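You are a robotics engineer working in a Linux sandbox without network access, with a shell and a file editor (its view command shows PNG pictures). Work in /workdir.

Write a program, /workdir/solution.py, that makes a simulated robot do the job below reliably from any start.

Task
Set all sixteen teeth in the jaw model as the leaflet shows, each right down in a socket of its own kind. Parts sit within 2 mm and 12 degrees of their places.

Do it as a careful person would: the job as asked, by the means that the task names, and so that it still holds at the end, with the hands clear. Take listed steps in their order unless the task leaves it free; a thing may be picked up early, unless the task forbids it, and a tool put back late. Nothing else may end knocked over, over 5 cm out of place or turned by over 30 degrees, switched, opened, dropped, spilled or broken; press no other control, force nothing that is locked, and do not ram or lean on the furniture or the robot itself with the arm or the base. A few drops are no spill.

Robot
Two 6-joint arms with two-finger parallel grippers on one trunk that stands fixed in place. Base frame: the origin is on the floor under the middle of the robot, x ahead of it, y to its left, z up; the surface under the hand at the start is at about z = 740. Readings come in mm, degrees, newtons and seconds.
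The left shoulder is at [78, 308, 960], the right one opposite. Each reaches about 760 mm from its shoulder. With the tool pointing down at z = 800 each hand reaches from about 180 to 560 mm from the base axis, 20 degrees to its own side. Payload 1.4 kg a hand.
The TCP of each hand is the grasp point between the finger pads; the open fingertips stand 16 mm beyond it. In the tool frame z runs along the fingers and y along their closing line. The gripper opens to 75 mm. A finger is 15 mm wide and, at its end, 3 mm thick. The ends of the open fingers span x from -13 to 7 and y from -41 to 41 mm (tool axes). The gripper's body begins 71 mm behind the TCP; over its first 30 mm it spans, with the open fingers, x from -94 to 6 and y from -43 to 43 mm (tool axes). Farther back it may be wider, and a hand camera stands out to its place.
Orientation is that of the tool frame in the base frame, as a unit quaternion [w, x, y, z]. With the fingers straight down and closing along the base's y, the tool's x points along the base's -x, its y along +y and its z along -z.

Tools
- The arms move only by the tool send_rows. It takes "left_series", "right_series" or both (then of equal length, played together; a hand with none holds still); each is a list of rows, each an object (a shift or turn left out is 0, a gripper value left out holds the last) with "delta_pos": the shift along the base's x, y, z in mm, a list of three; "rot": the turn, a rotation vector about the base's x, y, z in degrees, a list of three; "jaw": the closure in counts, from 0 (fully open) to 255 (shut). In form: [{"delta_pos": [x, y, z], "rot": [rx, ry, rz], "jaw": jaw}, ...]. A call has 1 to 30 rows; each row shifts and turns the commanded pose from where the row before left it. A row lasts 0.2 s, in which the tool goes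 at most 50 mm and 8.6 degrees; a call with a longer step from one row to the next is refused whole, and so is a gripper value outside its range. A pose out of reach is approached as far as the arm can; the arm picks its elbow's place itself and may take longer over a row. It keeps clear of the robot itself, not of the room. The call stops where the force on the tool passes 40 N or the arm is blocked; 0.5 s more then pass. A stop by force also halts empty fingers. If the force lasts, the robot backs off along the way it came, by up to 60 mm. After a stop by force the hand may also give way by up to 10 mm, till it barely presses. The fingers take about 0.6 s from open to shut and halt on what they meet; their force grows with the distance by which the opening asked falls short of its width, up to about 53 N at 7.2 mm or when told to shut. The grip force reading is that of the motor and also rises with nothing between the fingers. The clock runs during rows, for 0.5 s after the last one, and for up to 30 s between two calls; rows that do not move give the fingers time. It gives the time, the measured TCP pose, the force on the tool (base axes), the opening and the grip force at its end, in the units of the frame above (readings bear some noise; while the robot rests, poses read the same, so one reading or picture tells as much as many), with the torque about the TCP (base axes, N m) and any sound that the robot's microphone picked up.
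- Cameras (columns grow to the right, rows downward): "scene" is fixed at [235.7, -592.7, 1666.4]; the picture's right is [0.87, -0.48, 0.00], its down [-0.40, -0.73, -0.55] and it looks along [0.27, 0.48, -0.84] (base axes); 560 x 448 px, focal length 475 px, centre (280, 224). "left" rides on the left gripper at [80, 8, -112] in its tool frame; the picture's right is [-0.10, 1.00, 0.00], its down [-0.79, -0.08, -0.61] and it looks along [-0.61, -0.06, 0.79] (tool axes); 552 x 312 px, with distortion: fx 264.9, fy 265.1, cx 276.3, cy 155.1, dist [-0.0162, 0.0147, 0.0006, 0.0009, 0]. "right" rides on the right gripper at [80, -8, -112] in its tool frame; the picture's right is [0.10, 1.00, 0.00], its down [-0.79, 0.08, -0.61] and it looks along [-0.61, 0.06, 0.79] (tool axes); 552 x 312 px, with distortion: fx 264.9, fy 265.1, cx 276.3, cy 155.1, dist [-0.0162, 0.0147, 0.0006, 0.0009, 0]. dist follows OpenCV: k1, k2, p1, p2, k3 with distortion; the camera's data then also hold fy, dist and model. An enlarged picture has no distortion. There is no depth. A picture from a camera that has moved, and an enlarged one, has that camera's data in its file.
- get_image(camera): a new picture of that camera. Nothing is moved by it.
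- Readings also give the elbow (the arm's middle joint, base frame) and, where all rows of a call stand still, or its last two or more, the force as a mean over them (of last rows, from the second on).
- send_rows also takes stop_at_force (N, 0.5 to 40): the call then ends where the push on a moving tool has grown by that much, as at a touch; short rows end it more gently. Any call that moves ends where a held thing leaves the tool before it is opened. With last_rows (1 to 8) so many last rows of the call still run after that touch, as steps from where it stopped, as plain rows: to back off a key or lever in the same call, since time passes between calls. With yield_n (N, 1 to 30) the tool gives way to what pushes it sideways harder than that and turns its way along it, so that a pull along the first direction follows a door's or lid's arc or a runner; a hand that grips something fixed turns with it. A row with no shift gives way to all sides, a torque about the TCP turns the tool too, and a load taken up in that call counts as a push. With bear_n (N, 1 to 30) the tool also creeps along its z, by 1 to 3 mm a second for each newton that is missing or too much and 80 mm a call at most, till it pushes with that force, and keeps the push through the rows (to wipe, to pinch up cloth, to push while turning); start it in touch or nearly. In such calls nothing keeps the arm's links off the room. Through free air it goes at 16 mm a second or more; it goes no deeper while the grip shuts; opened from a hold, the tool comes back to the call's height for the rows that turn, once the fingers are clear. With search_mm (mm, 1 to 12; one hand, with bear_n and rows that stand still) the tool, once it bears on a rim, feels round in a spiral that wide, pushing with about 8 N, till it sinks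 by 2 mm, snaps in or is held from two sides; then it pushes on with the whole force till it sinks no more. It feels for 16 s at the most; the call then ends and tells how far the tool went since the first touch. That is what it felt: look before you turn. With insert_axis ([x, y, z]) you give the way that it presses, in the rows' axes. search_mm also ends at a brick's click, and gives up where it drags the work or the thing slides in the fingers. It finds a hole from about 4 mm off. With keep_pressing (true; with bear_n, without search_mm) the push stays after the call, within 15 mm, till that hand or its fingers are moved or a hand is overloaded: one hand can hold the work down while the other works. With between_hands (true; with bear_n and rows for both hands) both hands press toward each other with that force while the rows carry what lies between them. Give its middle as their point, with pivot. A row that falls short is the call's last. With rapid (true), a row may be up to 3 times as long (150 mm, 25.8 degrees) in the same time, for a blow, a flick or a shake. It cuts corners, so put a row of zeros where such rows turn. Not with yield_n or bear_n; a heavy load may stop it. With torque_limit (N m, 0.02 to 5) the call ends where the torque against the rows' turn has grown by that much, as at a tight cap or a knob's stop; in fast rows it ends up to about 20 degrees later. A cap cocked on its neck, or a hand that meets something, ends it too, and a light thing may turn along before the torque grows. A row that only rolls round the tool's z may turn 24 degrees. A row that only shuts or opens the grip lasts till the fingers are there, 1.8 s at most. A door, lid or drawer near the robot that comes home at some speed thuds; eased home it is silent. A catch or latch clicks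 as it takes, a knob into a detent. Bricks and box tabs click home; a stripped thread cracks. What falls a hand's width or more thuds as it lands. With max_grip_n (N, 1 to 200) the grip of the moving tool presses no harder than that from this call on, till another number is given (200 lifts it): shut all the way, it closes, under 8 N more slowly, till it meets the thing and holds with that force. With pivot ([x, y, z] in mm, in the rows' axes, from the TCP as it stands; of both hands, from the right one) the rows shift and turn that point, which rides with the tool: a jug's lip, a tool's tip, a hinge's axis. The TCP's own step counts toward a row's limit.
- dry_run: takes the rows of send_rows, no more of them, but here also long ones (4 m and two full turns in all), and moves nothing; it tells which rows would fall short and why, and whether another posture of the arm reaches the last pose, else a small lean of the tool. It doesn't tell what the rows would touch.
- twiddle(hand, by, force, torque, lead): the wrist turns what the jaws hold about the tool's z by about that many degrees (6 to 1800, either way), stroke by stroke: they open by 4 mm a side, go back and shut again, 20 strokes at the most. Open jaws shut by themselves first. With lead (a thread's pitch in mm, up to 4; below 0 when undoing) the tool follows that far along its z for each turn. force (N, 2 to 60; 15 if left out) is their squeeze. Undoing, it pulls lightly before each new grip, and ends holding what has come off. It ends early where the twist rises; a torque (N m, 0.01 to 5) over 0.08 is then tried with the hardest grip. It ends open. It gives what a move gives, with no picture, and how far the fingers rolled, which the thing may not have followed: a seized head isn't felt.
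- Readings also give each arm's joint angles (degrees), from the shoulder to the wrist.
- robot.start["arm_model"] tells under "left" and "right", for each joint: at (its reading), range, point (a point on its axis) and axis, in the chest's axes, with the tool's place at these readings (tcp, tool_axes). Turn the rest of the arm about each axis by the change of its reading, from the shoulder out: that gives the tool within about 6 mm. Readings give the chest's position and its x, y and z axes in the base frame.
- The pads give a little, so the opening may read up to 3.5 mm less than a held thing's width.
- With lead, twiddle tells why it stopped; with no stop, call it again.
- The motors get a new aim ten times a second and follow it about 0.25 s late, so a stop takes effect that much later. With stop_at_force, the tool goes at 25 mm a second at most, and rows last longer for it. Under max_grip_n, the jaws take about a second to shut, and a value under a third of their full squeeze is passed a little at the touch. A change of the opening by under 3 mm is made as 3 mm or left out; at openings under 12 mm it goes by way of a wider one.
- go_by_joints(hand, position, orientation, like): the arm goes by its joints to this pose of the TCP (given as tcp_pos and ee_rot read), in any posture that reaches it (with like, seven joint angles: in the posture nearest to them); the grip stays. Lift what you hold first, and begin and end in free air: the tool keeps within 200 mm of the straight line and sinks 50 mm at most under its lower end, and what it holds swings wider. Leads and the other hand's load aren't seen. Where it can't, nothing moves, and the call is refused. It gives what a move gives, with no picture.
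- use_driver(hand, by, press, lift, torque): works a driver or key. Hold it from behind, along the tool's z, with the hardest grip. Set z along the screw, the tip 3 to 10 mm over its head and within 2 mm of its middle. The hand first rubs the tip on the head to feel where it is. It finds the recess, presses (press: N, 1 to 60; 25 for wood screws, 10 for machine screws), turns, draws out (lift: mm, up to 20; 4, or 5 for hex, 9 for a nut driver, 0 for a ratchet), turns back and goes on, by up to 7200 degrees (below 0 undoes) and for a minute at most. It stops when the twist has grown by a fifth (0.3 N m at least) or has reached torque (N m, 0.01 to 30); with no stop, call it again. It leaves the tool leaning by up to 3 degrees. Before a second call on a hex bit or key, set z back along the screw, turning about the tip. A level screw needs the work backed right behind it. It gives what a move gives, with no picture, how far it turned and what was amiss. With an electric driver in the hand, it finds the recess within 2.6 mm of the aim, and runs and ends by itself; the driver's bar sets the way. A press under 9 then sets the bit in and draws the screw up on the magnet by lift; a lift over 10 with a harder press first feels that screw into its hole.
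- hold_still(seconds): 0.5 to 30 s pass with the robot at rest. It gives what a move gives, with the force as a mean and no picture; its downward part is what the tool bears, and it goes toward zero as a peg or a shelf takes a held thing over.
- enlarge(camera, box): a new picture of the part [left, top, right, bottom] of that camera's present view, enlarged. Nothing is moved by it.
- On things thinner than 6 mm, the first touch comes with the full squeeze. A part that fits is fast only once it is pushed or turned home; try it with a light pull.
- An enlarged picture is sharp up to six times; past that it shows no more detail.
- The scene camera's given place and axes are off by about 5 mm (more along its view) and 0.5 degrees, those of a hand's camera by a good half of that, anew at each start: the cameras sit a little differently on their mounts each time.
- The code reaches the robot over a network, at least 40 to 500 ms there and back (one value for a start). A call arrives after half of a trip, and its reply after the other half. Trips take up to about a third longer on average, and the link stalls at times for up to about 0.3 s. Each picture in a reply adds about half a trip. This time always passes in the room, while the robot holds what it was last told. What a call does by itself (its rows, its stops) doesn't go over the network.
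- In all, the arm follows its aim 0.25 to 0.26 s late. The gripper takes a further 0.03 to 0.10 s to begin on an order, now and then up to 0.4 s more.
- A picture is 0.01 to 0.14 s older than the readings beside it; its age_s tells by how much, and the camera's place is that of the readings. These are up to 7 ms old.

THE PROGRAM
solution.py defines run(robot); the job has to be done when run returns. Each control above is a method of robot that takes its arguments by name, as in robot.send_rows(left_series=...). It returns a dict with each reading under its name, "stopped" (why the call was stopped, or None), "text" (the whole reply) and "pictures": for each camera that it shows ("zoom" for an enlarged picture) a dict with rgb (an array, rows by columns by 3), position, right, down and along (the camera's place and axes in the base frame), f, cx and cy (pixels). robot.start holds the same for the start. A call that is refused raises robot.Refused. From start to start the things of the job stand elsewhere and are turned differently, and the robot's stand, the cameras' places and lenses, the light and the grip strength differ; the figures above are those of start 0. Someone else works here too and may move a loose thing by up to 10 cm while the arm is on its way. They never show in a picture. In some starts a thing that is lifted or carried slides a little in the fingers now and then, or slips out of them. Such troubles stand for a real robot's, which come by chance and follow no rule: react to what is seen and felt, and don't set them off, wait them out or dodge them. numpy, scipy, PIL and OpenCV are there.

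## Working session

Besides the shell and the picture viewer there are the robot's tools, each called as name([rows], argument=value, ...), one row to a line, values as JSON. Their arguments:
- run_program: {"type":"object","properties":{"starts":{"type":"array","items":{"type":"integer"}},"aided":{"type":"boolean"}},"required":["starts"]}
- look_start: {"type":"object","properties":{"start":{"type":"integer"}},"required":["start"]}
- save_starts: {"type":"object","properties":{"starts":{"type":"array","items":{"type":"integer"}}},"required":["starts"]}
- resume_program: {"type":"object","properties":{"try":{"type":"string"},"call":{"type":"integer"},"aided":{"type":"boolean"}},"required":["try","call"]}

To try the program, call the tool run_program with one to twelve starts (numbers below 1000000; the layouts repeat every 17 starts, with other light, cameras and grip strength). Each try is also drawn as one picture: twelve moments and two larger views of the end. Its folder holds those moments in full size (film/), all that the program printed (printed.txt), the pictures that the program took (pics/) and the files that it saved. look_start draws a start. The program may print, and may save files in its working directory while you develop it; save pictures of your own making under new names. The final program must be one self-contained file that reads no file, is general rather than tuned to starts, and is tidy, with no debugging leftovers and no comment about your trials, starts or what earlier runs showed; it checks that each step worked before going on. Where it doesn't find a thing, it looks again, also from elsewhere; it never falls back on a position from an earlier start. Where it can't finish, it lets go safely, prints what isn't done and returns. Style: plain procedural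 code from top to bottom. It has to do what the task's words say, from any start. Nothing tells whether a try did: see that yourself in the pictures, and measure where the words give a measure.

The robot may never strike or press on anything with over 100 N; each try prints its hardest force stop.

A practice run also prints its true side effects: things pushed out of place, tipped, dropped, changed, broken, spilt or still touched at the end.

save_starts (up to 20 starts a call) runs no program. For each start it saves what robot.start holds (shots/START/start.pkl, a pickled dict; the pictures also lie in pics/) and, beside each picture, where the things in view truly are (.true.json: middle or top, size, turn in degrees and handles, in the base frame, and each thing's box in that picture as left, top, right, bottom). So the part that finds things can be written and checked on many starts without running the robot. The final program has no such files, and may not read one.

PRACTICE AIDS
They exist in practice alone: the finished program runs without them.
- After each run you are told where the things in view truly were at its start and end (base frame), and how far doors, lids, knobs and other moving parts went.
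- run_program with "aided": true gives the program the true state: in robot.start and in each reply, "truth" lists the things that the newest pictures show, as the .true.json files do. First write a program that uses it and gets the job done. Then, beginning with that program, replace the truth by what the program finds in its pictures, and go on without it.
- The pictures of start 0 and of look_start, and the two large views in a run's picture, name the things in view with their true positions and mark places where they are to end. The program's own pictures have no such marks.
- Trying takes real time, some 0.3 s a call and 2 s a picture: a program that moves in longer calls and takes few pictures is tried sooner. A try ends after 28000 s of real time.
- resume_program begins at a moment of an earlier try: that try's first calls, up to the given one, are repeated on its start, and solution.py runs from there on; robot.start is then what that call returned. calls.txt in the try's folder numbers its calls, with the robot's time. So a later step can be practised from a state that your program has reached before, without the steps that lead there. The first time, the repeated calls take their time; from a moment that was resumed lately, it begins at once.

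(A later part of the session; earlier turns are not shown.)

```bash
cd /workdir && cat src/a_model.py src/b_see.py
```

```text
"""Set sixteen teeth from two trays into the jaw model, in the order of the leaflet."""
import itertools
from types import SimpleNamespace

import cv2
import numpy as np
from scipy.optimize import linear_sum_assignment
from scipy.spatial.transform import Rotation

# ---------------------------------------------------------------- the things (mm, degrees)

ORDER = ('wisdom tooth', 'molar', 'premolar', 'canine', 'incisor')
WISDOM, MOLAR, PREMOLAR, CANINE, INCISOR = ORDER
TABLE_Z, BASE_Z, TRAY_Z, GUM_Z = LEVELS = 740.0, 753.0, 776.0, 802.0

# A tooth's frame: origin in the middle of its neck, x along the row of teeth, z up.
# A crown is a stack of rounded rectangles: height, half size in x, half size in y.
CROWN = {
    WISDOM: [(0, 10.8, 11.5), (2.5, 12.6, 12.5), (7, 13.5, 13.6), (11.5, 13.5, 13.4),
             (15.5, 12.8, 12.8), (18.5, 9.6, 9.7), (20, 6, 7.3)],
    MOLAR: [(0, 13.8, 13.3), (3, 16, 14.7), (7.5, 16.9, 15.6), (12.5, 17, 15.3),
            (16.5, 16.3, 14.9), (20, 13, 11.9), (22, 8.6, 7.4)],
    PREMOLAR: [(0, 7.1, 10.7), (3.5, 9.8, 11.9), (8.5, 10.7, 12.6), (14, 10.7, 12.5),
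               (19, 9, 12), (23, 3.3, 9), (25, 0.3, 5.6)],
    CANINE: [(0, 7.1, 9.4), (4.5, 9.1, 10.7), (11.5, 10.5, 11), (17.5, 10.6, 9.7),
             (24.5, 8.1, 6.4), (29.5, 4.5, 3.4), (33, 0.8, 0.7)],
    INCISOR: [(0, 5.6, 7.7), (3.5, 6.4, 8.6), (9.5, 7.3, 9), (15.5, 7.9, 7.3),
              (21.5, 8.1, 4.3), (26, 8.1, 2.4), (28, 6.8, 0.5)],
}
SQUARENESS = {WISDOM: 3.2, MOLAR: 3.2, PREMOLAR: 2.8, CANINE: 2.5, INCISOR: 2.5}
ROOT = 27.7   # length; it tapers from the neck to a flat tip of these half sizes
TIP = {WISDOM: (5.6, 6.3), MOLAR: (7.2, 7), PREMOLAR: (3.3, 5), CANINE: (3.5, 4.5), INCISOR: (2.4, 3.4)}
MOUTH = {WISDOM: (11.8, 12.5), MOLAR: (14.6, 14.1), PREMOLAR: (7.95, 11.6), CANINE: (8, 10.4), INCISOR: (6.5, 8.65)}

# One half of the jaw; origin between the front sockets, x to the back: kind, x, y, turn.
SOCKETS = [(INCISOR, 0.0, 10.5, 82.4), (INCISOR, 5.7, 30.6, 64.0), (CANINE, 20.3, 48.5, 37.8),
           (PREMOLAR, 41.5, 61.2, 26.4), (PREMOLAR, 63.5, 70.8, 19.8), (MOLAR, 92.7, 79.7, 15.7),
           (MOLAR, 128.5, 89.0, 13.2), (WISDOM, 161.1, 96.4, 12.4)]
TRAY_HALF = (116, 66)
TRAY_HOLES = [(x, y) for y in (-33, 33) for x in (-87, -29, 29, 87)]
TRAYS = ('tray 1', 'tray 2')

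# ---------------------------------------------------------------- the robot

SIDE = {'left': 1, 'right': -1}
WRIST = np.array([-44, 0, -166.3])   # in the tool's frame
UPPER_ARM, FOREARM, ELBOW_BEND, WRIST_LINK = 264.0, 252.2, 13.77, 74.0
LIMITS = np.array([(-147, -87, 3, -87.5, 3, -117.5), (172, 117, 174, 87.5, 177, 117.5)])
# As the elbow straightens through these readings, the shift between the read and the true tool fades by these shares.
ELBOWS, FADE = np.array([62, 47, 38, 26]), np.array([0.2, 0.5, 0.3])
PLAY = np.array([0.1, 0.03, 0, 0, 0, 0])   # how far each joint trails its reading after a move
# A finger's sections: tool z, x of its back edge, thickness. Its front edge is at x = 7.
FINGER = np.array([(16, -6, 3), (6, -13, 4), (0, -19, 5), (-15, -33, 10), (-33, -52, 19), (-44, -72, 27), (-52, -90, 33)])
SQUEEZE = 1.4   # by this much the opening reads less than a held tooth's width
# Corners of a fingertip: tool x, distance outward from the pad, tool z.
FINGERTIP = np.array([(5.9, 0, 15.1), (-4.6, 0, 15.7), (6.6, 1, 15.6), (6.5, 2.9, 15.8), (-6, 1, 16),
                      (7, 0, -8), (6.8, 6.5, -8), (-24.7, 0, -8.2)])


# ---------------------------------------------------------------- geometry

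def turn(vector):
    return cv2.Rodrigues(np.radians(np.asarray(vector, float)))[0]


def turn_of(rotation):
    return np.degrees(cv2.Rodrigues(np.ascontiguousarray(rotation))[0].ravel())


def pose(place=(0, 0, 0), rotation=np.eye(3)):
    result = np.eye(4)
    result[:3, :3], result[:3, 3] = rotation, place
    return result


def nudge(values):
    """The pose of a shift and a turn, six numbers."""
    return pose(values[:3], turn(values[3:]))


def flat(x, y, z, yaw):
    return pose((x, y, z), turn([0, 0, yaw]))


def inverse(frame):
    return pose(-frame[:3, 3] @ frame[:3, :3], frame[:3, :3].T)


def carry(frame, points):
    return np.asarray(points, float) @ frame[:3, :3].T + frame[:3, 3]


def raised(frame, height):
    return pose((0, 0, height)) @ frame


def pointing(yaw, pitch, roll=0):
    """Fingers down, then leant away from the camera by pitch and sideways by roll."""
    return turn([0, 0, yaw]) @ turn([0, -pitch, 0]) @ turn([roll, 0, 0]) @ np.diag([-1.0, 1, -1])


def rings(sections, power=2.8):
    """Points round a stack of rounded rectangles."""
    angle = np.linspace(0, 2 * np.pi, 24, endpoint=False)
    c, s = np.cos(angle), np.sin(angle)
    radius = (abs(c) ** power + abs(s) ** power) ** (-1 / power)
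    return np.concatenate([np.stack([a * radius * c, b * radius * s, z + 0 * c], 1) for z, a, b in sections])


def crown_points(kind):
    return rings(CROWN[kind], SQUARENESS[kind])


def root_points(kind, length=ROOT):
    neck = np.array(CROWN[kind][0])
    return rings([neck, neck + (np.array([-ROOT, *TIP[kind]]) - neck) * length / ROOT], 2.4)


def tooth_points(kind):
    return np.vstack([crown_points(kind), root_points(kind)])


def width(kind, axis):
    """Across the row of teeth (axis 0) or along it (axis 1)."""
    return 2 * max(section[2 - axis] for section in CROWN[kind])


# ---------------------------------------------------------------- kinematics

def forward(hand, q):
    """The tool's pose at these joint angles."""
    side = SIDE[hand]
    lean = np.radians([q[1], q[1] + q[2] - ELBOW_BEND, q[1] + q[2] + q[3]])
    links = np.array([UPPER_ARM, FOREARM, WRIST_LINK])
    swing = turn([0, 0, -side * q[0]])
    wrist = np.array([60, side * 300, 960]) + swing @ [20 + links @ np.sin(lean), 0, links @ np.cos(lean)]
    rotation = (swing @ turn([0, np.degrees(lean[2]) - 180, 0]) @ turn([side * (q[4] - 90), 0, 0])
                @ turn([0, 0, side * q[5]]) @ np.diag([-1.0, 1, -1]))
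    return pose(wrist - rotation @ WRIST, rotation)


def joints(hand, frame):
    """Joint angles for one pose or an array of poses, and the reach that is left over."""
    side, rotation = SIDE[hand], frame[..., :3, :3]
    wrist = frame[..., :3, 3] + rotation @ WRIST - [60, side * 300, 960]
    swing = np.arctan2(wrist[..., 1], wrist[..., 0])
    c, s = np.cos(swing)[..., None], np.sin(swing)[..., None]
    out = c * rotation[..., 0, :] + s * rotation[..., 1, :]
    across = c * rotation[..., 1, :] - s * rotation[..., 0, :]
    up = rotation[..., 2, :]
    lean = np.arctan2(out[..., 2], up[..., 2]) % (2 * np.pi)
    r = np.hypot(wrist[..., 0], wrist[..., 1]) - 20 - WRIST_LINK * np.sin(lean)
    z = wrist[..., 2] - WRIST_LINK * np.cos(lean)
    bend = np.arccos(np.clip((r * r + z * z - UPPER_ARM ** 2 - FOREARM ** 2) / (2 * UPPER_ARM * FOREARM), -1, 1))
    upper = np.arctan2(r, z) - np.arctan2(FOREARM * np.sin(bend), UPPER_ARM + FOREARM * np.cos(bend))
    axis = np.sin(lean)[..., None] * up - np.cos(lean)[..., None] * out
    q = np.stack([-side * swing, upper, bend, lean - upper - bend, side * np.arcsin(np.clip(across[..., 2], -1, 1)),
                  -side * np.arctan2(axis[..., 1], -axis[..., 0])], -1)
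    return np.degrees(q) + [0, 0, ELBOW_BEND, -ELBOW_BEND, 90, 0], UPPER_ARM + FOREARM - np.hypot(r, z)


# ---------------------------------------------------------------- what is believed
# One Kalman filter holds all that is uncertain: each arm's joint errors, base and camera mount,
# the scene camera's place, the places of jaw and trays, and the pose of one tooth, held or lying loose.

SPREAD = {'scene': [6, 6, 6, 0.5, 0.5, 0.5], 'tooth': [1, 1, 1, 1, 1, 1]}
for _name in ('jaw',) + TRAYS:
    SPREAD[_name] = [15, 15, 0.5, 4]
for _name in SIDE:
    SPREAD[_name + ' joints'] = [1.2, 1.5, 1.5, 3, 2.5, 2.5]
    SPREAD[_name + ' base'] = [10, 8, 6, 0.3, 0.3, 0.3]
    SPREAD[_name + ' camera'] = [4, 4, 5, 0.3, 0.3, 0.3]
for _name in SIDE:
    SPREAD[_name + ' stretch'] = [3, 3, 2] * len(FADE)
_ends = np.cumsum([len(spread) for spread in SPREAD.values()])
SLOT = {name: np.arange(end - len(SPREAD[name]), end) for name, end in zip(SPREAD, _ends)}

W = SimpleNamespace()   # the robot, the belief and the state of the job


def believe(name, values, spread):
    """Forget what was known of this part of the belief and start from these values."""
    slot = SLOT[name]
    W.x[slot] = values
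    W.cov[slot, :] = W.cov[:, slot] = 0
    W.cov[slot, slot] = np.square(spread)


def drift(name, variance):
    W.cov[SLOT[name], SLOT[name]] += variance


def stretch(hand, q, x):
    """The further shift of the tool with the elbow nearly straight."""
    stages = np.clip((q[..., 2:3] - ELBOWS[:-1]) / np.diff(ELBOWS), 0, 1)
    return stages @ (x[SLOT[hand + ' stretch']].reshape(-1, 3) - np.outer(FADE, x[SLOT[hand + ' base'][:3]]))


def true_tool(hand, q, x):
    return pose(stretch(hand, q, x)) @ nudge(x[SLOT[hand + ' base']]) @ forward(hand, q + x[SLOT[hand + ' joints']])


def read_joints(hand, frames, rounds=12):
    """The readings at which the tool truly is at these poses, and the reach left over."""
    base, aim = inverse(nudge(W.x[SLOT[hand + ' base']])), frames.copy()
    for _ in range(rounds):
        q, spare = joints(hand, base @ aim)
        q -= W.x[SLOT[hand + ' joints']]
        aim[..., :3, 3] += 0.8 * (frames[..., :3, 3] - stretch(hand, q, W.x) - aim[..., :3, 3])
    return q + W.play[hand], spare


def thing(name, x=None):
    """The pose of jaw, tray or loose tooth in the room; of a held tooth, in the tool's frame."""
    values = (W.x if x is None else x)[SLOT[name]]
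    return W.tooth @ nudge(values) if name == 'tooth' else flat(*values)


def seat(hole):
    return thing(hole.body) @ hole.frame


def camera_pose(shot, x):
    if shot.camera == 'scene':
        return shot.frame @ nudge(x[SLOT['scene']])
    return true_tool(shot.camera, shot.q, x) @ W.mount[shot.camera] @ nudge(x[SLOT[shot.camera + ' camera']])


def in_camera(shot, body, x):
    """A body's pose in the frame of the camera that took the shot."""
    if body in ('tool', 'held'):
        tool = inverse(W.mount[shot.camera] @ nudge(x[SLOT[shot.camera + ' camera']]))
        return tool if body == 'tool' else tool @ thing('tooth', x)
    return inverse(camera_pose(shot, x)) @ thing(body, x)


# ---------------------------------------------------------------- pictures

def picture_pose(picture):
    u, _, v = np.linalg.svd(np.array([picture['right'], picture['down'], picture['along']]).T)
    return pose(picture['position'], u @ v)


def grey_gains(rgb):
    """Channel gains that take out a camera's colour cast and exposure."""
    pixels = rgb.reshape(-1, 3).astype(np.float32)
    pixels = pixels[(pixels.min(1) > 70) & (pixels.max(1) < 245) & (pixels.max(1) < 1.3 * pixels.min(1))]
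    cast = np.median(pixels / pixels.mean(1, keepdims=True), 0)
    return (1 / cast).astype(np.float32)


def develop(camera, picture, gap):
    """A shot: the camera's data and, for each look, an image that is high on what has that look."""
    rgb = cv2.GaussianBlur(picture['rgb'].astype(np.float32) * W.gains[camera], (0, 0), 0.7)
    r, g, b = rgb.transpose(2, 0, 1)
    low, high = rgb.min(2), rgb.max(2)
    shot = SimpleNamespace(camera=camera, frame=picture_pose(picture), f=picture['f'], gap=gap, rgb=rgb,
                           centre=np.array([picture['cx'], picture['cy']]), size=np.array(r.shape[::-1]))
    tan = (g - b > 0.2 * (r + 10)) & (r > 60)
    shot.looks = {'crown': 2 * low - high + 0.5 * np.minimum(r - b, 0),
                  'root': 2 * (g - b) + 0.3 * g,
                  'socket': np.where((r > 1.12 * g) | (g > 150), -g, np.nan),
                  'hole': np.where(b > r, -b, np.nan),
                  'finger': -g,
                  'any': np.dstack([g, b, 3 * (b - r)]),
                  'gum': np.clip((r - np.maximum(g, b)) / 25, 0, 1) * np.clip((g - 60) / 40, 0, 1) * ~tan,
                  'bare root': tan,
                  'tan': np.clip((g - b) / (r + 10), 0, 0.25),
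                  'tray': np.clip((b - r) / (b + 20) / 0.2, 0, 1) * np.clip((b - 50) / 40, 0, 1)}
    if camera != 'scene':
        shot.q = joints(camera, shot.frame @ inverse(W.mount[camera]))[0] - W.play[camera]
        travel = np.abs(shot.q - W.last_q.get(camera, shot.q)).max()
        drift(camera + ' joints', 0.06 ** 2 + 0.2 ** 2 * min(travel / 40, 1))
        drift(camera + ' stretch', (shot.q[2] < ELBOWS[0]) * (0.2 ** 2 + min(travel / 20, 1)))
        W.last_q[camera] = shot.q
    return shot


def pixels(shot, points):
    return points[:, :2] / np.maximum(points[:, 2:], 1) * shot.f + shot.centre


def sample(image, uv):
    uv = uv.astype(np.float32) - 0.5
    return cv2.remap(image, uv[..., 0], uv[..., 1], cv2.INTER_LINEAR, borderValue=(np.nan,) * 3)


# ---------------------------------------------------------------- fitting outlines
# A part is a convex set of points on a body, with a look (or None, if it only hides others).

def part(body, points, look, hole=None):
    return SimpleNamespace(body=body, points=points, look=look, hole=hole)


def hole_part(hole, kind, full):
    if full:
        return part(hole.body, carry(hole.frame, crown_points(kind)), 'crown', hole)
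    return part(hole.body, carry(hole.frame, rings([(0, *MOUTH[kind])])), 'socket' if hole.body == 'jaw' else 'hole', hole)


def rim_part(tray):
    return part(tray, np.array([(x * TRAY_HALF[0], y * TRAY_HALF[1], 0.0) for x in (1, -1) for y in (1, -1)]), 'any')


def wall_part(hole):
    """The block of gum or tray round a hole."""
    a, b = np.add(MOUTH[hole.kind], 6) if hole.body == 'jaw' else np.divide(TRAY_HALF, (4, 2))
    return part(hole.body, carry(hole.frame, list(itertools.product((-a, a), (-b, b), (0, TABLE_Z - TRAY_Z)))), None)


def tooth_parts(body, kind, root=ROOT):
    return [part(body, crown_points(kind), 'crown')] + [part(body, root_points(kind, root), 'root')] * (root > 0)


def cover(parts):
    return [part(p.body, p.points, None) for p in parts]


def body_parts(body):
    if body == 'tooth':
        crowns = [hole_part(hole, hole.kind, True) for hole in W.holes if hole.full]
        return tooth_parts(body, W.loose.kind, W.loose.root) + cover(crowns) + W.loose.walls
    parts = [hole_part(hole, hole.kind, hole.full) for hole in W.holes if hole.body == body]
    return parts if body == 'jaw' else parts + [rim_part(body)]


def hand_parts(shot, look=None):
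    """The fingers and the gripper's body, as a hand's own camera sees them."""
    if shot.camera == 'scene':
        return []
    shank = [(x, y, z) for z, back, thick in [(-6, -24, 7), *FINGER[3:]] for x in (back, 7) for y in (0, thick)]
    parts = [part('tool', np.array(list(itertools.product((-94, 8), (-75, 75), (-55, -85))), float), None)]
    for side in (1, -1):
        for points, its_look in ((shank, None), (FINGERTIP, look)):
            parts.append(part('tool', (np.array(points) + [0, shot.gap / 2, 0]) * [1, side, 1], its_look))
    return parts


def outlines(shot, parts, x):
    """For each part, points along what can be seen of its outline, with their pixels and outward normals."""
    frames = {body: in_camera(shot, body, x) for body in {p.body for p in parts}}
    seen = [carry(frames[p.body], p.points) for p in parts]
    hidden = np.zeros(shot.size[::-1], np.uint8)
    result = []
    depth = [np.linalg.norm(points.mean(0)) + 1000 * ((p.look == 'any') - (p.body == 'held')) for p, points in zip(parts, seen)]
    for i in np.argsort(depth):
        if seen[i][:, 2].min() < 15:
            continue
        corners = pixels(shot, seen[i])
        hull = cv2.convexHull(corners.astype(np.float32), returnPoints=False).ravel()
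        if parts[i].look:
            hull = np.append(hull, hull[0])
            sides = np.diff(corners[hull], axis=0)
            lengths = np.linalg.norm(sides, axis=1) + 1e-9
            along = np.append(0, np.cumsum(lengths))
            scale = shot.f / seen[i][:, 2].mean()
            at = np.arange(0.3, along[-1], max(1.5 * scale, 2))
            points = np.stack([np.interp(at, along, column) for column in parts[i].points[hull].T], 1)
            normal = (sides[:, ::-1] * [1, -1] / lengths[:, None])[np.searchsorted(along, at) - 1]
            uv = pixels(shot, carry(frames[parts[i].body], points))
            free = ((uv > 3) & (uv < shot.size - 3)).all(1)
            free[free] = hidden[uv[free, 1].astype(int), uv[free, 0].astype(int)] == 0
            if free.any():
                result.append(SimpleNamespace(part=parts[i], points=points[free], uv=uv[free], normal=normal[free],
                                              scale=scale, share=free.mean()))
        border = [np.round(np.clip(corners[hull], -5000, 5000)).astype(np.int32)]
        cv2.fillPoly(hidden, border, 1)
        cv2.polylines(hidden, border, True, 1, 2)
    return result


def find_edges(shot, line, reach):
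    """How many pixels outside each outline point the picture shows an edge; nan where it shows none."""
    reach = max(reach * line.scale, 2.0)
    steps, half = np.linspace(-reach, reach, 41), max(1.0, reach / 6)
    inner, outer = (sample(shot.looks[line.part.look], line.uv[:, None] + line.normal[:, None] * (steps + d)[:, None])
                    for d in (-half, half))
    contrast = np.nan_to_num(inner - outer)
    if contrast.ndim == 3:
        contrast = np.abs(contrast).max(2)
    best = (contrast * (1 - 0.4 * (steps / reach) ** 2)).argmax(1)
    good = (contrast[np.arange(len(best)), best] > 10) & (best > 0) & (best < 40)
    return np.where(good, steps[best], np.nan)


def agreement(shot, lines):
    """The share of the outline points at which the picture shows an edge, and their number."""
    hits = [np.abs(find_edges(shot, line, 2.5)) < max(0.7 * line.scale, 0.7) for line in lines]
    return (np.concatenate(hits).mean(), sum(map(len, hits))) if hits else (0.0, 0)


def root_credit(shot, lines):
    """A loose tooth's crown may lie in shadow, so it also counts if the root's colour ends at the root's outline."""
    hits = [np.zeros(5)]
    for line in lines:
        if (line.part.body, line.part.look) == ('tooth', 'root'):
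            inner, outer = sample(shot.looks['tan'], np.array([line.uv + d * line.scale * line.normal for d in (-2.5, 2.5)]))
            hits.append(inner - outer > 0.08)
    return max(np.concatenate(hits).mean() - 0.6, 0) / 2


def evidence(shot, line, reach, frame, slopes, step):
    """Normal equations from one outline. It may be a little off as a whole: wider, or shifted."""
    offset = find_edges(shot, line, reach)
    good = np.isfinite(offset)
    offset, normal, points = offset[good], line.normal[good], np.pad(line.points[good], ((0, 0), (0, 1)), constant_values=1)
    seen = points @ frame[:3].T
    outward = np.column_stack([normal, -(normal * seen[:, :2]).sum(1) / seen[:, 2]]) * shot.f / seen[:, 2:]
    slope = np.einsum('kij,mj,mi->mk', slopes[:, :3], points, outward)
    rows = np.column_stack([slope, np.hypot(0.15, 0.25 * line.scale) * np.column_stack([normal, np.full(len(normal), 1.5)])])
    weighted = rows.T / (0.4 ** 2 + (0.5 * line.scale) ** 2 + (offset * 3 / reach) ** 2)
    normals = weighted @ np.column_stack([rows, offset + slope @ step])
    normals[-3:, -4:-1] += np.eye(3)
    normals = normals[:-3] - normals[:-3, -4:-1] @ np.linalg.solve(normals[-3:, -4:-1], normals[-3:])
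    return normals[:, :-4], normals[:, -1]


def fit(shot, parts, start=None, reaches=(5, 3.5, 2.5, 2, 1.5)):
    """The belief that brings the parts' outlines onto the picture's edges (iterated Kalman update)."""
    x = (W.x if start is None else start).copy()
    bodies = {p.body for p in parts if p.look}
    names = [body for body in bodies if body in SLOT] + ['tooth'] * ('held' in bodies)
    names += ['scene'] if shot.camera == 'scene' else [shot.camera + what for what in (' joints', ' base', ' stretch', ' camera')]
    used, eye = np.concatenate([SLOT[name] for name in names]), np.eye(len(x))
    for reach in reaches:
        frames = {body: in_camera(shot, body, x) for body in bodies}
        slopes = {body: np.array([(in_camera(shot, body, x + 0.01 * eye[k]) - frames[body]) / 0.01 for k in used])
                  for body in bodies}
        information, pull = 0 * eye, 0 * x
        for line in outlines(shot, parts, x):
            more, towards = evidence(shot, line, reach, frames[line.part.body], slopes[line.part.body], (x - W.x)[used])
            information[np.ix_(used, used)] += more
            pull[used] += towards
        cov = np.linalg.solve(eye + W.cov @ information, W.cov)
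        x = W.x + cov @ pull
    lines = outlines(shot, parts, x)
    share, count = agreement(shot, lines)
    return SimpleNamespace(x=x, cov=(cov + cov.T) / 2, lines=lines, share=share + root_credit(shot, lines), count=count)


def best_fit(shot, parts, enough, tries=20):
    """A fit from the belief and, while none is good enough, from guesses round it."""
    best = None
    for attempt in range(tries):
        guess = W.random.multivariate_normal(W.x, 4 * W.cov, check_valid='ignore') if attempt else W.x
        result = fit(shot, parts, guess, (8, 5, 3.5, 2.5, 2, 1.5))
        if best is None or result.share * result.count > best.share * best.count:
            best = result
        if best.share > enough:
            break
    return best


def accept(result):
    W.x, W.cov = result.x, result.cov


# ---------------------------------------------------------------- searching for jaw and trays

def top_view(shot, x, look, middle, half, z, step):
    """The picture as seen from above on the plane at height z; rows run along x, columns along y."""
    grid = np.arange(-half, half + 1, step)
    points = np.stack(np.meshgrid(middle[0] + grid, middle[1] + grid, [z], indexing='ij'), -1).reshape(-1, 3)
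    uv = pixels(shot, carry(inverse(camera_pose(shot, x)), points)).reshape(len(grid), len(grid), 2)
    return np.nan_to_num(sample(shot.looks[look], uv))


def template(body, yaw, half, step, sharp):
    """High where the gum, or a tray's top, would show from above; low round about, and in the holes if the picture is sharp."""
    image = np.zeros((2 * int(half / step) + 1,) * 2, np.float32)

    def corners(points):
        return [np.round(carry(flat(0, 0, 0, yaw), points)[:, 1::-1] / step + len(image) // 2).astype(np.int32)]

    holes = [hole for hole in W.holes if hole.body == body]
    if body == 'jaw':
        arch = corners(sorted((hole.frame[:3, 3] for hole in holes), key=lambda place: place[1]))
        cv2.polylines(image, arch, False, -0.5, int(64 / step))
        cv2.polylines(image, arch, False, 1, int(42 / step))
    else:
        for border, value in ((22, -0.7), (0, 1)):
            a, b = np.add(TRAY_HALF, border)
            cv2.fillPoly(image, corners([(a, b, 0), (-a, b, 0), (-a, -b, 0), (a, -b, 0)]), value)
    for hole in holes:
        shows = body != 'jaw' or sharp and not hole.full
        cv2.fillPoly(image, corners(carry(hole.frame, rings([(0, *MOUTH[hole.kind])]))), -1.5 if shows else 0.5)
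    return image


def likeliest(shots, x, body, span, yaws, keep_off=()):
    """The belief x with the body put where one of the pictures most looks like it, within span of its place."""
    step, half = 3, 222 if body == 'jaw' else 165
    span, middle = step * int(span / step), x[SLOT[body]]
    scores = -np.inf
    for shot in shots:
        view = top_view(shot, x, 'gum' if body == 'jaw' else 'tray', middle, span + half, middle[2], step)
        patterns = [template(body, yaw, half, step, shot.camera != 'scene') for yaw in yaws]
        scores = np.maximum(scores, [cv2.matchTemplate(view, pattern, cv2.TM_CCORR) for pattern in patterns])
    grid = np.arange(-span, span + 1, step)
    xs, ys = np.meshgrid(middle[0] + grid, middle[1] + grid, indexing='ij')
    for place, radius in keep_off:
        scores[:, np.hypot(xs - place[0], ys - place[1]) < radius] = -np.inf
    k, i, j = np.unravel_index(scores.argmax(), scores.shape)
    x = x.copy()
    x[SLOT[body]] = xs[i, j], ys[i, j], middle[2], yaws[k]
    return x


def lock_on(shot, body, parts, enough=0.85, tries=54):
    """Fit a body that may be centimetres from where it is believed, from many guesses."""
    best = None
    for attempt in range(tries):
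        guess = W.random.multivariate_normal(W.x, W.cov, check_valid='ignore') if attempt > 1 else W.x
        if attempt % 3 != 1:
            guess = likeliest([shot], guess, body, 60, guess[SLOT[body]][3] + np.arange(-10, 11, 2.5))
            guess[SLOT[body][:2]] += W.random.normal(0, 3, 2)
        result = fit(shot, parts, guess, (9, 7, 5, 3.5, 2.5, 2, 1.5))
        if best is None or result.share * result.count > best.share * best.count:
            best = result
        if best.share > enough:
            break
    return best
```

```bash
cd /workdir && cat src/c_plan.py src/d_move.py
```

```text
# ---------------------------------------------------------------- room to move

def hand_points(hand, gap):
    """Points on the underside of fingers, gripper and camera, each with the clearance it needs."""
    points = []
    for z in np.linspace(16, -52, 18):
        back, thick = (np.interp(-z, -FINGER[:, 0], FINGER[:, k]) for k in (1, 2))
        points += [(x, side * (gap / 2 + y), z, 1.5)
                   for x in np.linspace(back, 7, 4) for y in (0, thick / 2, thick) for side in (1, -1)]
    for y in np.linspace(-1, 1, 9):
        points += [(x, y * (gap / 2 + 33), -55, 4) for x in np.linspace(-94, 8, 8)]
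        points += [(x, y * half, z, 4) for x in (-94, 8) for half, z in ((gap / 2 + 33, -68), (45, -88))]
    camera = np.array([83, 8 * SIDE[hand], -112])
    for angle, y in itertools.product(np.radians(range(0, 360, 45)), np.linspace(-26, 26, 5)):
        points.append((*(camera + [16 * np.cos(angle), y, 16 * np.sin(angle)]), 5))
    points += [(x, x * camera[1] / 83, -110, 4) for x in (10, 30, 50)]
    return np.array(points)


def swept_points(hand):
    points = hand_points(hand, max(W.gap[hand], 40))
    if W.held and W.held.hand == hand:
        points = np.vstack([points, np.pad(carry(thing('tooth'), root_points(W.held.kind)), ((0, 0), (0, 1)))])
    return points


def height_map(but=None):
    """The height of whatever stands on the table, in cells of 1 mm from x = 0, y = -900."""
    blocks = []

    def block(frame, x0, x1, y0, y1, top):
        blocks.append((top, carry(frame, [(x0, y0, 0), (x1, y0, 0), (x1, y1, 0), (x0, y1, 0)])))

    jaw = thing('jaw')
    block(jaw, -40, 220, -132, 132, BASE_Z)
    for distance, height in ((250, 60), (270, 160), (305, 280)):   # the leaflet leans back behind the jaw
        block(jaw, distance, 600, -900, 900, TABLE_Z + height)
    for side in (1, -1):
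        block(jaw, 186, 236, side * 88, side * 128, GUM_Z + 30)
        block(jaw, 145, 600, side * 485, side * 900, TABLE_Z + 280)   # the bench beyond the work counts as taken
    for tray in TRAYS:
        block(thing(tray), -TRAY_HALF[0] - 2, TRAY_HALF[0] + 2, -TRAY_HALF[1] - 2, TRAY_HALF[1] + 2, TRAY_Z)
    for hole in W.holes:
        frame = seat(hole)
        if hole.body == 'jaw':
            a, b = np.add(MOUTH[hole.kind], 9)
            block(frame, -a, a, -b, b, GUM_Z)
        if hole.full and hole is not but:
            for (_, a0, b0), (z, a1, b1) in zip(CROWN[hole.kind], CROWN[hole.kind][1:]):
                blocks.append((frame[2, 3] + z, carry(frame, rings([(0, max(a0, a1) + 1, max(b0, b1) + 1)]))))
    if W.loose and W.loose is not but:
        points = carry(thing('tooth'), tooth_points(W.loose.kind))
        blocks.append((points[:, 2].max(), cv2.convexHull(points[:, :2].astype(np.float32))[:, 0]))
    heights = np.full((1100, 1800), TABLE_Z, np.float32)
    for top, corners in sorted(blocks, key=lambda item: item[0]):
        cv2.fillPoly(heights, [np.round(corners[:, 1::-1] + [900, 0]).astype(np.int32)], float(top))
    return heights


def height_at(heights, points):
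    return heights[np.clip(points[..., 0] + 0.5, 0, 1099).astype(int), np.clip(points[..., 1] + 900.5, 0, 1799).astype(int)]


def clearance(heights, frames, points):
    """For each tool pose, the least height by which the points clear things, beyond what they need."""
    at = points[:, :3] @ frames[:, :3, :3].transpose(0, 2, 1) + frames[:, None, :3, 3]
    return (at[..., 2] - points[:, 3] - height_at(heights, at)).min(1)


def tightness(room):
    """A cost that is small while there is room, steep once the margin is eaten into, and then infinite."""
    return np.where(room > -3, np.exp(-np.maximum(room, 0) / 4) - 8 * np.minimum(room, 0), np.inf)


def reach_cost(hand, frames, least=3):
    """The joints' limits hold for the readings and for the true angles alike."""
    read, spare = read_joints(hand, frames, 5)
    angles = abs(np.array([read, joints(hand, frames)[0]]) - [0, 0, 0, 0, 90, 0]).max(0)
    return 1.5 * tightness(np.minimum(spare - least, ([80, 110, 135, 85, 78, 114] - angles).min(-1)))


def pose_cost(hand, frames, rise, heights, gap):
    """The cost of working at each tool pose, coming down to it from rise above; higher where a grip has failed."""
    cost = reach_cost(hand, frames) + reach_cost(hand, raised(frames, rise), 2) / 2
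    for failed in W.failed:
        cost += 8 * (abs(frames - failed)[:, :3] < [0.4, 0.4, 0.4, 15]).all((1, 2))
    fine = np.isfinite(cost)
    if fine.any():
        points = hand_points(hand, gap)
        tips, rest = (clearance(heights, frames[fine], points[which]) for which in (points[:, 2] > -5, points[:, 2] <= -5))
        cost[fine] += tightness(np.where(tips > 0, rest, np.minimum(tips, rest)))
    return cost


# ---------------------------------------------------------------- choosing grips

HALF_TURN = flat(0, 0, 0, 180)
PAD = np.array([0.5, 0, 11])   # the spot between the pads that takes the crown
# A grip: across the tooth (0) or along the row (1), pitch, roll.
GRIPS = np.array(list(itertools.product((0, 1), range(-15, 67, 3), (0, -5, 5, -10, 10, -15, 15))))
GRIP_HEIGHT = {WISDOM: (9, 10), MOLAR: (10, 11), PREMOLAR: (11, 12), CANINE: (10.5, 16), INCISOR: (9, 21.5)}
GRIP_COST = 1.5 * GRIPS[:, 0] + ((GRIPS[:, 1] - 15) / 40) ** 2 + 0.3 * abs(GRIPS[:, 2])
# A way to let go: height over the seat, lean, twist.
RELEASES = sorted(((0.12 * lift + 0.4 * lean + 0.15 * abs(twist), lift, lean, twist)
                   for lift in (4, 9, 13, 17) for lean in (0, 7) for twist in (0, -8, 8)))


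def grip_poses(kind):
    """The tool's pose in the tooth's frame for every grip."""
    frames = []
    for axis, pitch, roll in GRIPS:
        rotation = pointing(90 * axis, pitch, roll)
        corners = np.array([(x, y * (width(kind, axis) / 2 + 8), 16) for x in (-6, 7) for y in (1, -1)])
        height = max(GRIP_HEIGHT[kind][axis], 2.5 - ((corners - PAD) @ rotation[2]).min())
        frames.append(pose([0, 0, height] - rotation @ PAD, rotation))
    return np.array(frames)


def pick_costs(hand, hole, grips):
    """For every grip on the tooth in this hole: its cost and the tooth's frame to use (it has two like sides)."""
    heights, costs = height_map(hole), np.zeros((2, len(grips)))
    for k, flip in enumerate((np.eye(4), HALF_TURN)):
        for axis in (0, 1):
            own = GRIPS[:, 0] == axis
            costs[k, own] = pose_cost(hand, seat(hole) @ flip @ grips[own], 38, heights, width(hole.kind, axis) + 10)
    return costs.min(0), np.array([np.eye(4), HALF_TURN])[costs.argmin(0)]


def place_costs(hand, hole, grips, gap, heights):
    """For every grip: the cost of the best way to let go into this hole, and the tooth's pose in the hole's frame."""
    best, frames = np.full(len(grips), np.inf), np.tile(np.eye(4), (len(grips), 1, 1))
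    across = abs(grips[:, 1, 1]) > abs(grips[:, 0, 1])
    for (base, lift, lean, twist), flip, axis in itertools.product(RELEASES, (0, 180), (0, 1)):
        todo = np.nonzero((best > base) & (across != axis))[0]
        if len(todo):
            tooth = flat(0, 0, 0, flip + twist) @ nudge([0, 0, 0, lean * axis, -lean * (1 - axis), 0]) @ pose((0, 0, lift))
            cost = base + pose_cost(hand, seat(hole) @ tooth @ grips[todo], 34 - lift, heights, gap[todo].max() + 6)
            better = cost < best[todo]
            best[todo[better]], frames[todo[better]] = cost[better], tooth
    return best, frames


def holes_of(kind, in_jaw, full):
    return [hole for hole in W.holes if hole.kind == kind and (hole.body == 'jaw') == in_jaw and hole.full == full]


def best_move(kind, sources, targets):
    """The next move from a source to a target, such that the others still find one each. A loose tooth is the first source."""
    grips, heights = grip_poses(kind), height_map(W.loose)
    gap = np.array([width(kind, axis) for axis in GRIPS[:, 0]])
    table, moves = np.full((len(sources), len(targets)), 999.0), {}
    for hand in SIDE:
        picks = [pick_costs(hand, hole, grips) for hole in sources]
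        some = np.nonzero(np.isfinite([cost for cost, _ in picks]).any(0))[0]
        for j, target in enumerate(targets):
            placing = place_costs(hand, target, grips[some], gap[some], heights)[0]
            for i, (picking, flips) in enumerate(picks):
                total = picking[some] + placing + GRIP_COST[some]
                if len(some) and total.min() < table[i, j]:
                    k = some[total.argmin()]
                    table[i, j] = total.min()
                    moves[i, j] = SimpleNamespace(hand=hand, source=sources[i], target=target, grip=flips[k] @ grips[k],
                                                  opening=gap[k] + 10, width=gap[k], cost=total.min())
    pairs = [pair for pair in zip(*linear_sum_assignment(table)) if pair in moves and (pair[0] == 0 or not W.loose)]
    return min((moves[pair] for pair in pairs), key=lambda move: move.cost - 10 * move.target.frame[0, 3], default=None)


# Turns of the tool in the room for gripping a loose tooth anyhow, and for laying one down.
ATTITUDES = np.array(list(itertools.product(range(0, 360, 15), range(-30, 51, 10), (0, -15, 15, -30, 30))))
TURNS = np.array([pointing(*attitude) for attitude in ATTITUDES])


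def laying_costs(hand, kind, tooth):
    """Tool poses that put a tooth, held so, on a free spot of the table, and their costs. Its root should face the arm."""
    heights, shoulder = height_map(W.loose), np.array([60, SIDE[hand] * 300, TABLE_Z])
    spots = np.array([(x, SIDE[hand] * y, TABLE_Z) for x in (325, 350) for y in range(0, 261, 20)])
    reach = np.linalg.norm(spots - shoulder, axis=1)
    room = cv2.distanceTransform((heights <= TABLE_Z).astype(np.uint8), cv2.DIST_L2, 3)
    beyond = height_at(room, spots + 50 * (spots - shoulder) / reach[:, None])
    spot = spots[np.argmin(3 * np.maximum(85 - beyond, 0) + abs(reach - 330) + abs(spots[:, 1]) / 4)]
    frames = np.array([pose(spot - rotation @ tooth[:3, 3], rotation) for rotation in TURNS[ATTITUDES[:, 2] == 0]])
    points = np.vstack([hand_points(hand, 40)[:24], np.pad(carry(tooth, tooth_points(kind)), ((0, 0), (0, 1)))])
    frames[:, 2, 3] += 3 - clearance(np.full_like(heights, TABLE_Z), frames, points)
    axes = frames[:, :3, :3] @ tooth[:3, 2]
    askew = np.arccos(np.clip(axes @ (spot - shoulder) / np.linalg.norm(spot - shoulder), -1, 1))
    return frames, pose_cost(hand, frames, 60, heights, 50) + 4 * askew + 20 * (axes[:, 2] - 0.15) ** 2


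def cheapest(moves, extras):
    """The move that costs least with its extra cost added, or None."""
    costs = [move.cost + min(extra, 999) if move else np.inf for move, extra in zip(moves, extras)]
    return moves[np.argmin(costs)] if moves else None


def fetching_move(loose, brush):
    """A grip on a loose tooth that is good enough to lay it down better. The fingers may come so many mm closer to walls."""
    frame, heights, moves = seat(loose), cv2.erode(height_map(loose), np.ones((2 * brush + 1,) * 2)), []
    points = carry(frame, tooth_points(loose.kind))
    lengthwise = (TURNS[:, :, 1] @ frame[:3, 2]) ** 2
    middles = frame[:3, 3] + np.outer(10 - 10 * lengthwise ** 2, frame[:3, 2])
    spans = np.einsum('kpi,ki->kp', points - middles[:, None], TURNS[:, :, 1])
    middles += TURNS[:, :, 1] * ((spans.max(1) + spans.min(1)) / 2)[:, None]
    openings = np.minimum(4 * np.ceil((np.ptp(spans, axis=1) + 8 + abs(ATTITUDES[:, 2]) / 4) / 4), 75)
    base = 12 * lengthwise * (1 - lengthwise) + 3 * lengthwise + abs(ATTITUDES[:, 2]) / 8
    for hand, lift, opening in itertools.product(SIDE, (0, 3), np.unique(openings)):
        own = np.nonzero(openings == opening)[0]
        frames = np.array([pose(middles[k] + [0, 0, lift] - TURNS[k] @ PAD, TURNS[k]) for k in own])
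        costs = base[own] + lift / 3 + pose_cost(hand, frames, 45, heights, opening)
        moves += [SimpleNamespace(hand=hand, source=loose, target=None, grip=inverse(frame) @ goal,
                                  opening=opening, width=None, cost=cost)
                  for goal, cost in zip(frames, costs) if np.isfinite(cost)]
    moves = sorted(moves, key=lambda move: move.cost)[:30]
    laying = [laying_costs(move.hand, loose.kind, inverse(move.grip))[1].min() for move in moves]
    return cheapest(moves, np.divide(laying, 2))


def plan(kind):
    """What to move next: a loose tooth first, and by way of a tray or the table where no grip leads to a socket."""
    waiting, sockets, spare = holes_of(kind, False, True), holes_of(kind, True, False), holes_of(kind, False, False)
    if not W.loose:
        return waiting and (best_move(kind, waiting, sockets) or best_move(kind, waiting, spare))
    moves = [best_move(kind, [W.loose] + waiting, sockets), best_move(kind, [W.loose], spare),
             fetching_move(W.loose, 0) or fetching_move(W.loose, 3)]
    return cheapest(moves, (0, 6, 15 + 25 * W.times_laid))

# ---------------------------------------------------------------- moving

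class Trouble(Exception):
    """A step has not worked."""


def note(reply):
    for hand in SIDE:
        w, *rest = reply[hand + '_ee_rot']
        W.read[hand] = pose(reply[hand + '_tcp_pos'], Rotation.from_quat([*rest, w]).as_matrix())
        q = joints(hand, W.read[hand])[0]
        W.play[hand] = np.clip(W.play[hand] + (q - W.q.get(hand, q)) / 2, -PLAY, PLAY)
        W.q[hand] = q
        W.gap[hand] = reply[hand + '_finger_gap']
    return reply


def tool(hand):
    """Where the tool truly is."""
    return true_tool(hand, W.q[hand] - W.play[hand], W.x)


def apart(a, b):
    """How far apart two poses are; a millimetre of height counts as 0.4 and a degree as 0.7."""
    return np.hypot(np.linalg.norm((a - b)[:3, 3] * [1, 1, 0.4]), 0.7 * np.linalg.norm(turn_of(a[:3, :3] @ b[:3, :3].T)))


def follow(hand, frames, pace=40):
    """Command these poses one after the other. False if the arm was stopped."""
    rows = []
    for frame in frames:
        shift, spin = frame[:3, 3] - W.command[hand][:3, 3], turn_of(frame[:3, :3] @ W.command[hand][:3, :3].T)
        count = int(max(np.linalg.norm(shift) / pace, np.linalg.norm(spin) / 7)) + 1
        rows += [{'delta_pos': (shift / count).tolist(), 'rot': (spin / count).tolist()}] * count
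        W.command[hand] = frame
    for first in range(0, len(rows), 30):
        reply = note(W.robot.send_rows(**{hand + '_series': rows[first:first + 30]}))
        stopped = reply['stopped'] or 'out of reach' in reply['text']
        dropped = W.held and W.held.hand == hand and (W.gap[hand] < 7 or 'left the tool' in reply['text'])
        if stopped or dropped:
            W.command[hand] = W.read[hand]
        if dropped:
            W.held, W.astray = None, tool(hand)[:3, 3]
            raise Trouble('the tooth slipped from the fingers')
        if stopped:
            return False
    return True


def steer(hand, *goals, pace=12):
    """Move the tool straight to each goal, with a lead for what the soft joints have lately lagged."""
    W.lag[hand] += 0.55 * (np.clip(joints(hand, W.command[hand])[0] - W.q[hand], -2, 2) - W.lag[hand])
    way = [read_joints(hand, within_reach(hand, goal))[0] + W.lag[hand] for goal in goals]
    return follow(hand, [forward(hand, np.clip(q, *LIMITS)) for q in way], pace)


def settle(hand, goal, within=1.0, tries=4):
    """Steer to the goal until the soft joints have truly got there."""
    for _ in range(tries):
        if apart(tool(hand), goal) < within:
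            break
        if not steer(hand, goal):
            raise Trouble('the hand met something')


def within_reach(hand, goal):
    """The goal, drawn back toward the shoulder as far as the arm needs."""
    for _ in range(5):
        missing = 2 - read_joints(hand, goal)[1]
        way = np.array([60, SIDE[hand] * 300]) - goal[:2, 3]
        goal = pose((*(max(missing, 0) * way / np.linalg.norm(way)), 0)) @ goal
    return goal


def route(hand, start, end):
    """A way through joint space from start to end, lifted at the shoulder as far as needed to clear everything."""
    heights, points = np.maximum(cv2.dilate(height_map(), np.ones((13, 13))), GUM_Z + 25), swept_points(hand)
    options = []
    for lift in (0, 4, 8, 12, 17, 23, 30):
        corners = [start, end]
        corners[1:1] = [q + [0, -lift, 0, np.clip(84 - q[3], 0, lift), 0, 0] for q in corners]
        legs = [np.linspace(a, b, int(np.max(abs(b - a) / [3, 3, 3, 5, 5, 5])) + 2)[1:] for a, b in zip(corners, corners[1:])]
        frames = np.array([true_tool(hand, q, W.x) for q in np.linspace(corners[1], corners[2], 40)])
        room = clearance(heights, frames, points).min()
        options.append((room, np.vstack(legs if lift else legs[1:2])))
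        if room > 15:
            break
    return max(options, key=lambda option: option[0])[1]


def travel(hand, goal=None, q=None):
    """Swing through free air to a pose of the tool, or to these joint readings."""
    if hand != W.active:
        other, W.active = W.active, hand
        if other:
            park(other)
    end = read_joints(hand, within_reach(hand, goal))[0] if q is None else q
    way, W.lag[hand] = route(hand, joints(hand, W.command[hand])[0], end), np.zeros(6)
    if not follow(hand, [forward(hand, np.clip(q, *LIMITS)) for q in way]):
        raise Trouble('the arm was stopped on its way')


def park(hand):
    end = joints(hand, pose((170, SIDE[hand] * 500, 1010), pointing(SIDE[hand] * 60, 0)))[0]
    follow(hand, [forward(hand, q) for q in route(hand, joints(hand, W.command[hand])[0], end)])


def set_gap(hand, gap):
    note(W.robot.send_rows(**{hand + '_series': [{'jaw': int(round(255 * (1 - min(gap, 75) / 75)))}]}))


def let_go(hand, rise):
    """Open the fingers a little and draw them up."""
    set_gap(hand, W.gap[hand] + 7)
    W.held = None
    steer(hand, raised(tool(hand), rise), pace=8)


# ---------------------------------------------------------------- looking

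WIDE, CLOSE = (0, 0, 552, 312), (104, 0, 448, 195)


def take(camera, box=None):
    if box is None:
        return develop(camera, W.robot.get_image(camera=camera)['pictures'][camera], 0)
    return develop(camera, W.robot.enlarge(camera=camera, box=list(box))['pictures']['zoom'], W.gap.get(camera, 0))


def view_pose(hand, point, distance, pitch=0, swing=0):
    """A tool pose whose camera has the point just above the fingertips in its picture."""
    radial = np.degrees(np.arctan2(point[1] - SIDE[hand] * 300, point[0] - 60))
    frames, costs = [], []
    for yaw, lean, further in itertools.product((0, -20, 20), range(-15, 60, 5), (0, -40, 40)):
        rotation = pointing(radial + swing + yaw, lean)
        camera = point - (distance + further) * rotation @ [-0.39, 0, 0.92]
        frames.append(pose(camera - rotation @ W.mount[hand][:3, 3], rotation))
        costs.append(abs(yaw) / 10 + abs(lean - pitch) / 5 + abs(further) / 20)
    frames = np.array(frames)
    costs = costs + reach_cost(hand, frames, 10) + 999 * (clearance(height_map(), frames, hand_points(hand, 75)) < 40)
    return frames[costs.argmin()] if costs.min() < 999 else None


def look_at(hand, point, distance, pitch=0, swing=0):
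    goal = view_pose(hand, np.asarray(point, float), distance, pitch, swing)
    if goal is None:
        raise Trouble('no view of the place')
    travel(hand, goal)
    return take(hand, WIDE)


def foreground(shot):
    """The fingers and what they hold."""
    holding = W.held and W.held.hand == shot.camera
    return hand_parts(shot) + (cover(tooth_parts('held', W.held.kind)) if holding else [])


def scene_parts(shot, body):
    return body_parts(body) + foreground(shot)


def refresh(shot, body, tries=20):
    """Correct the belief by what the shot shows of a body. False if the two do not match."""
    result = best_fit(shot, scene_parts(shot, body), 0.65, tries)
    matches = result.share >= (0.35 if body == W.checked else 0.5)   # just after a check from afar, a dim view will do
    if matches:
        accept(result)
    return matches


def track(hand, body, box):
    shot = take(hand, box)
    if not refresh(shot, body):
        W.unsure = body
        raise Trouble('the ' + body + ' does not look as expected')
    return shot
```

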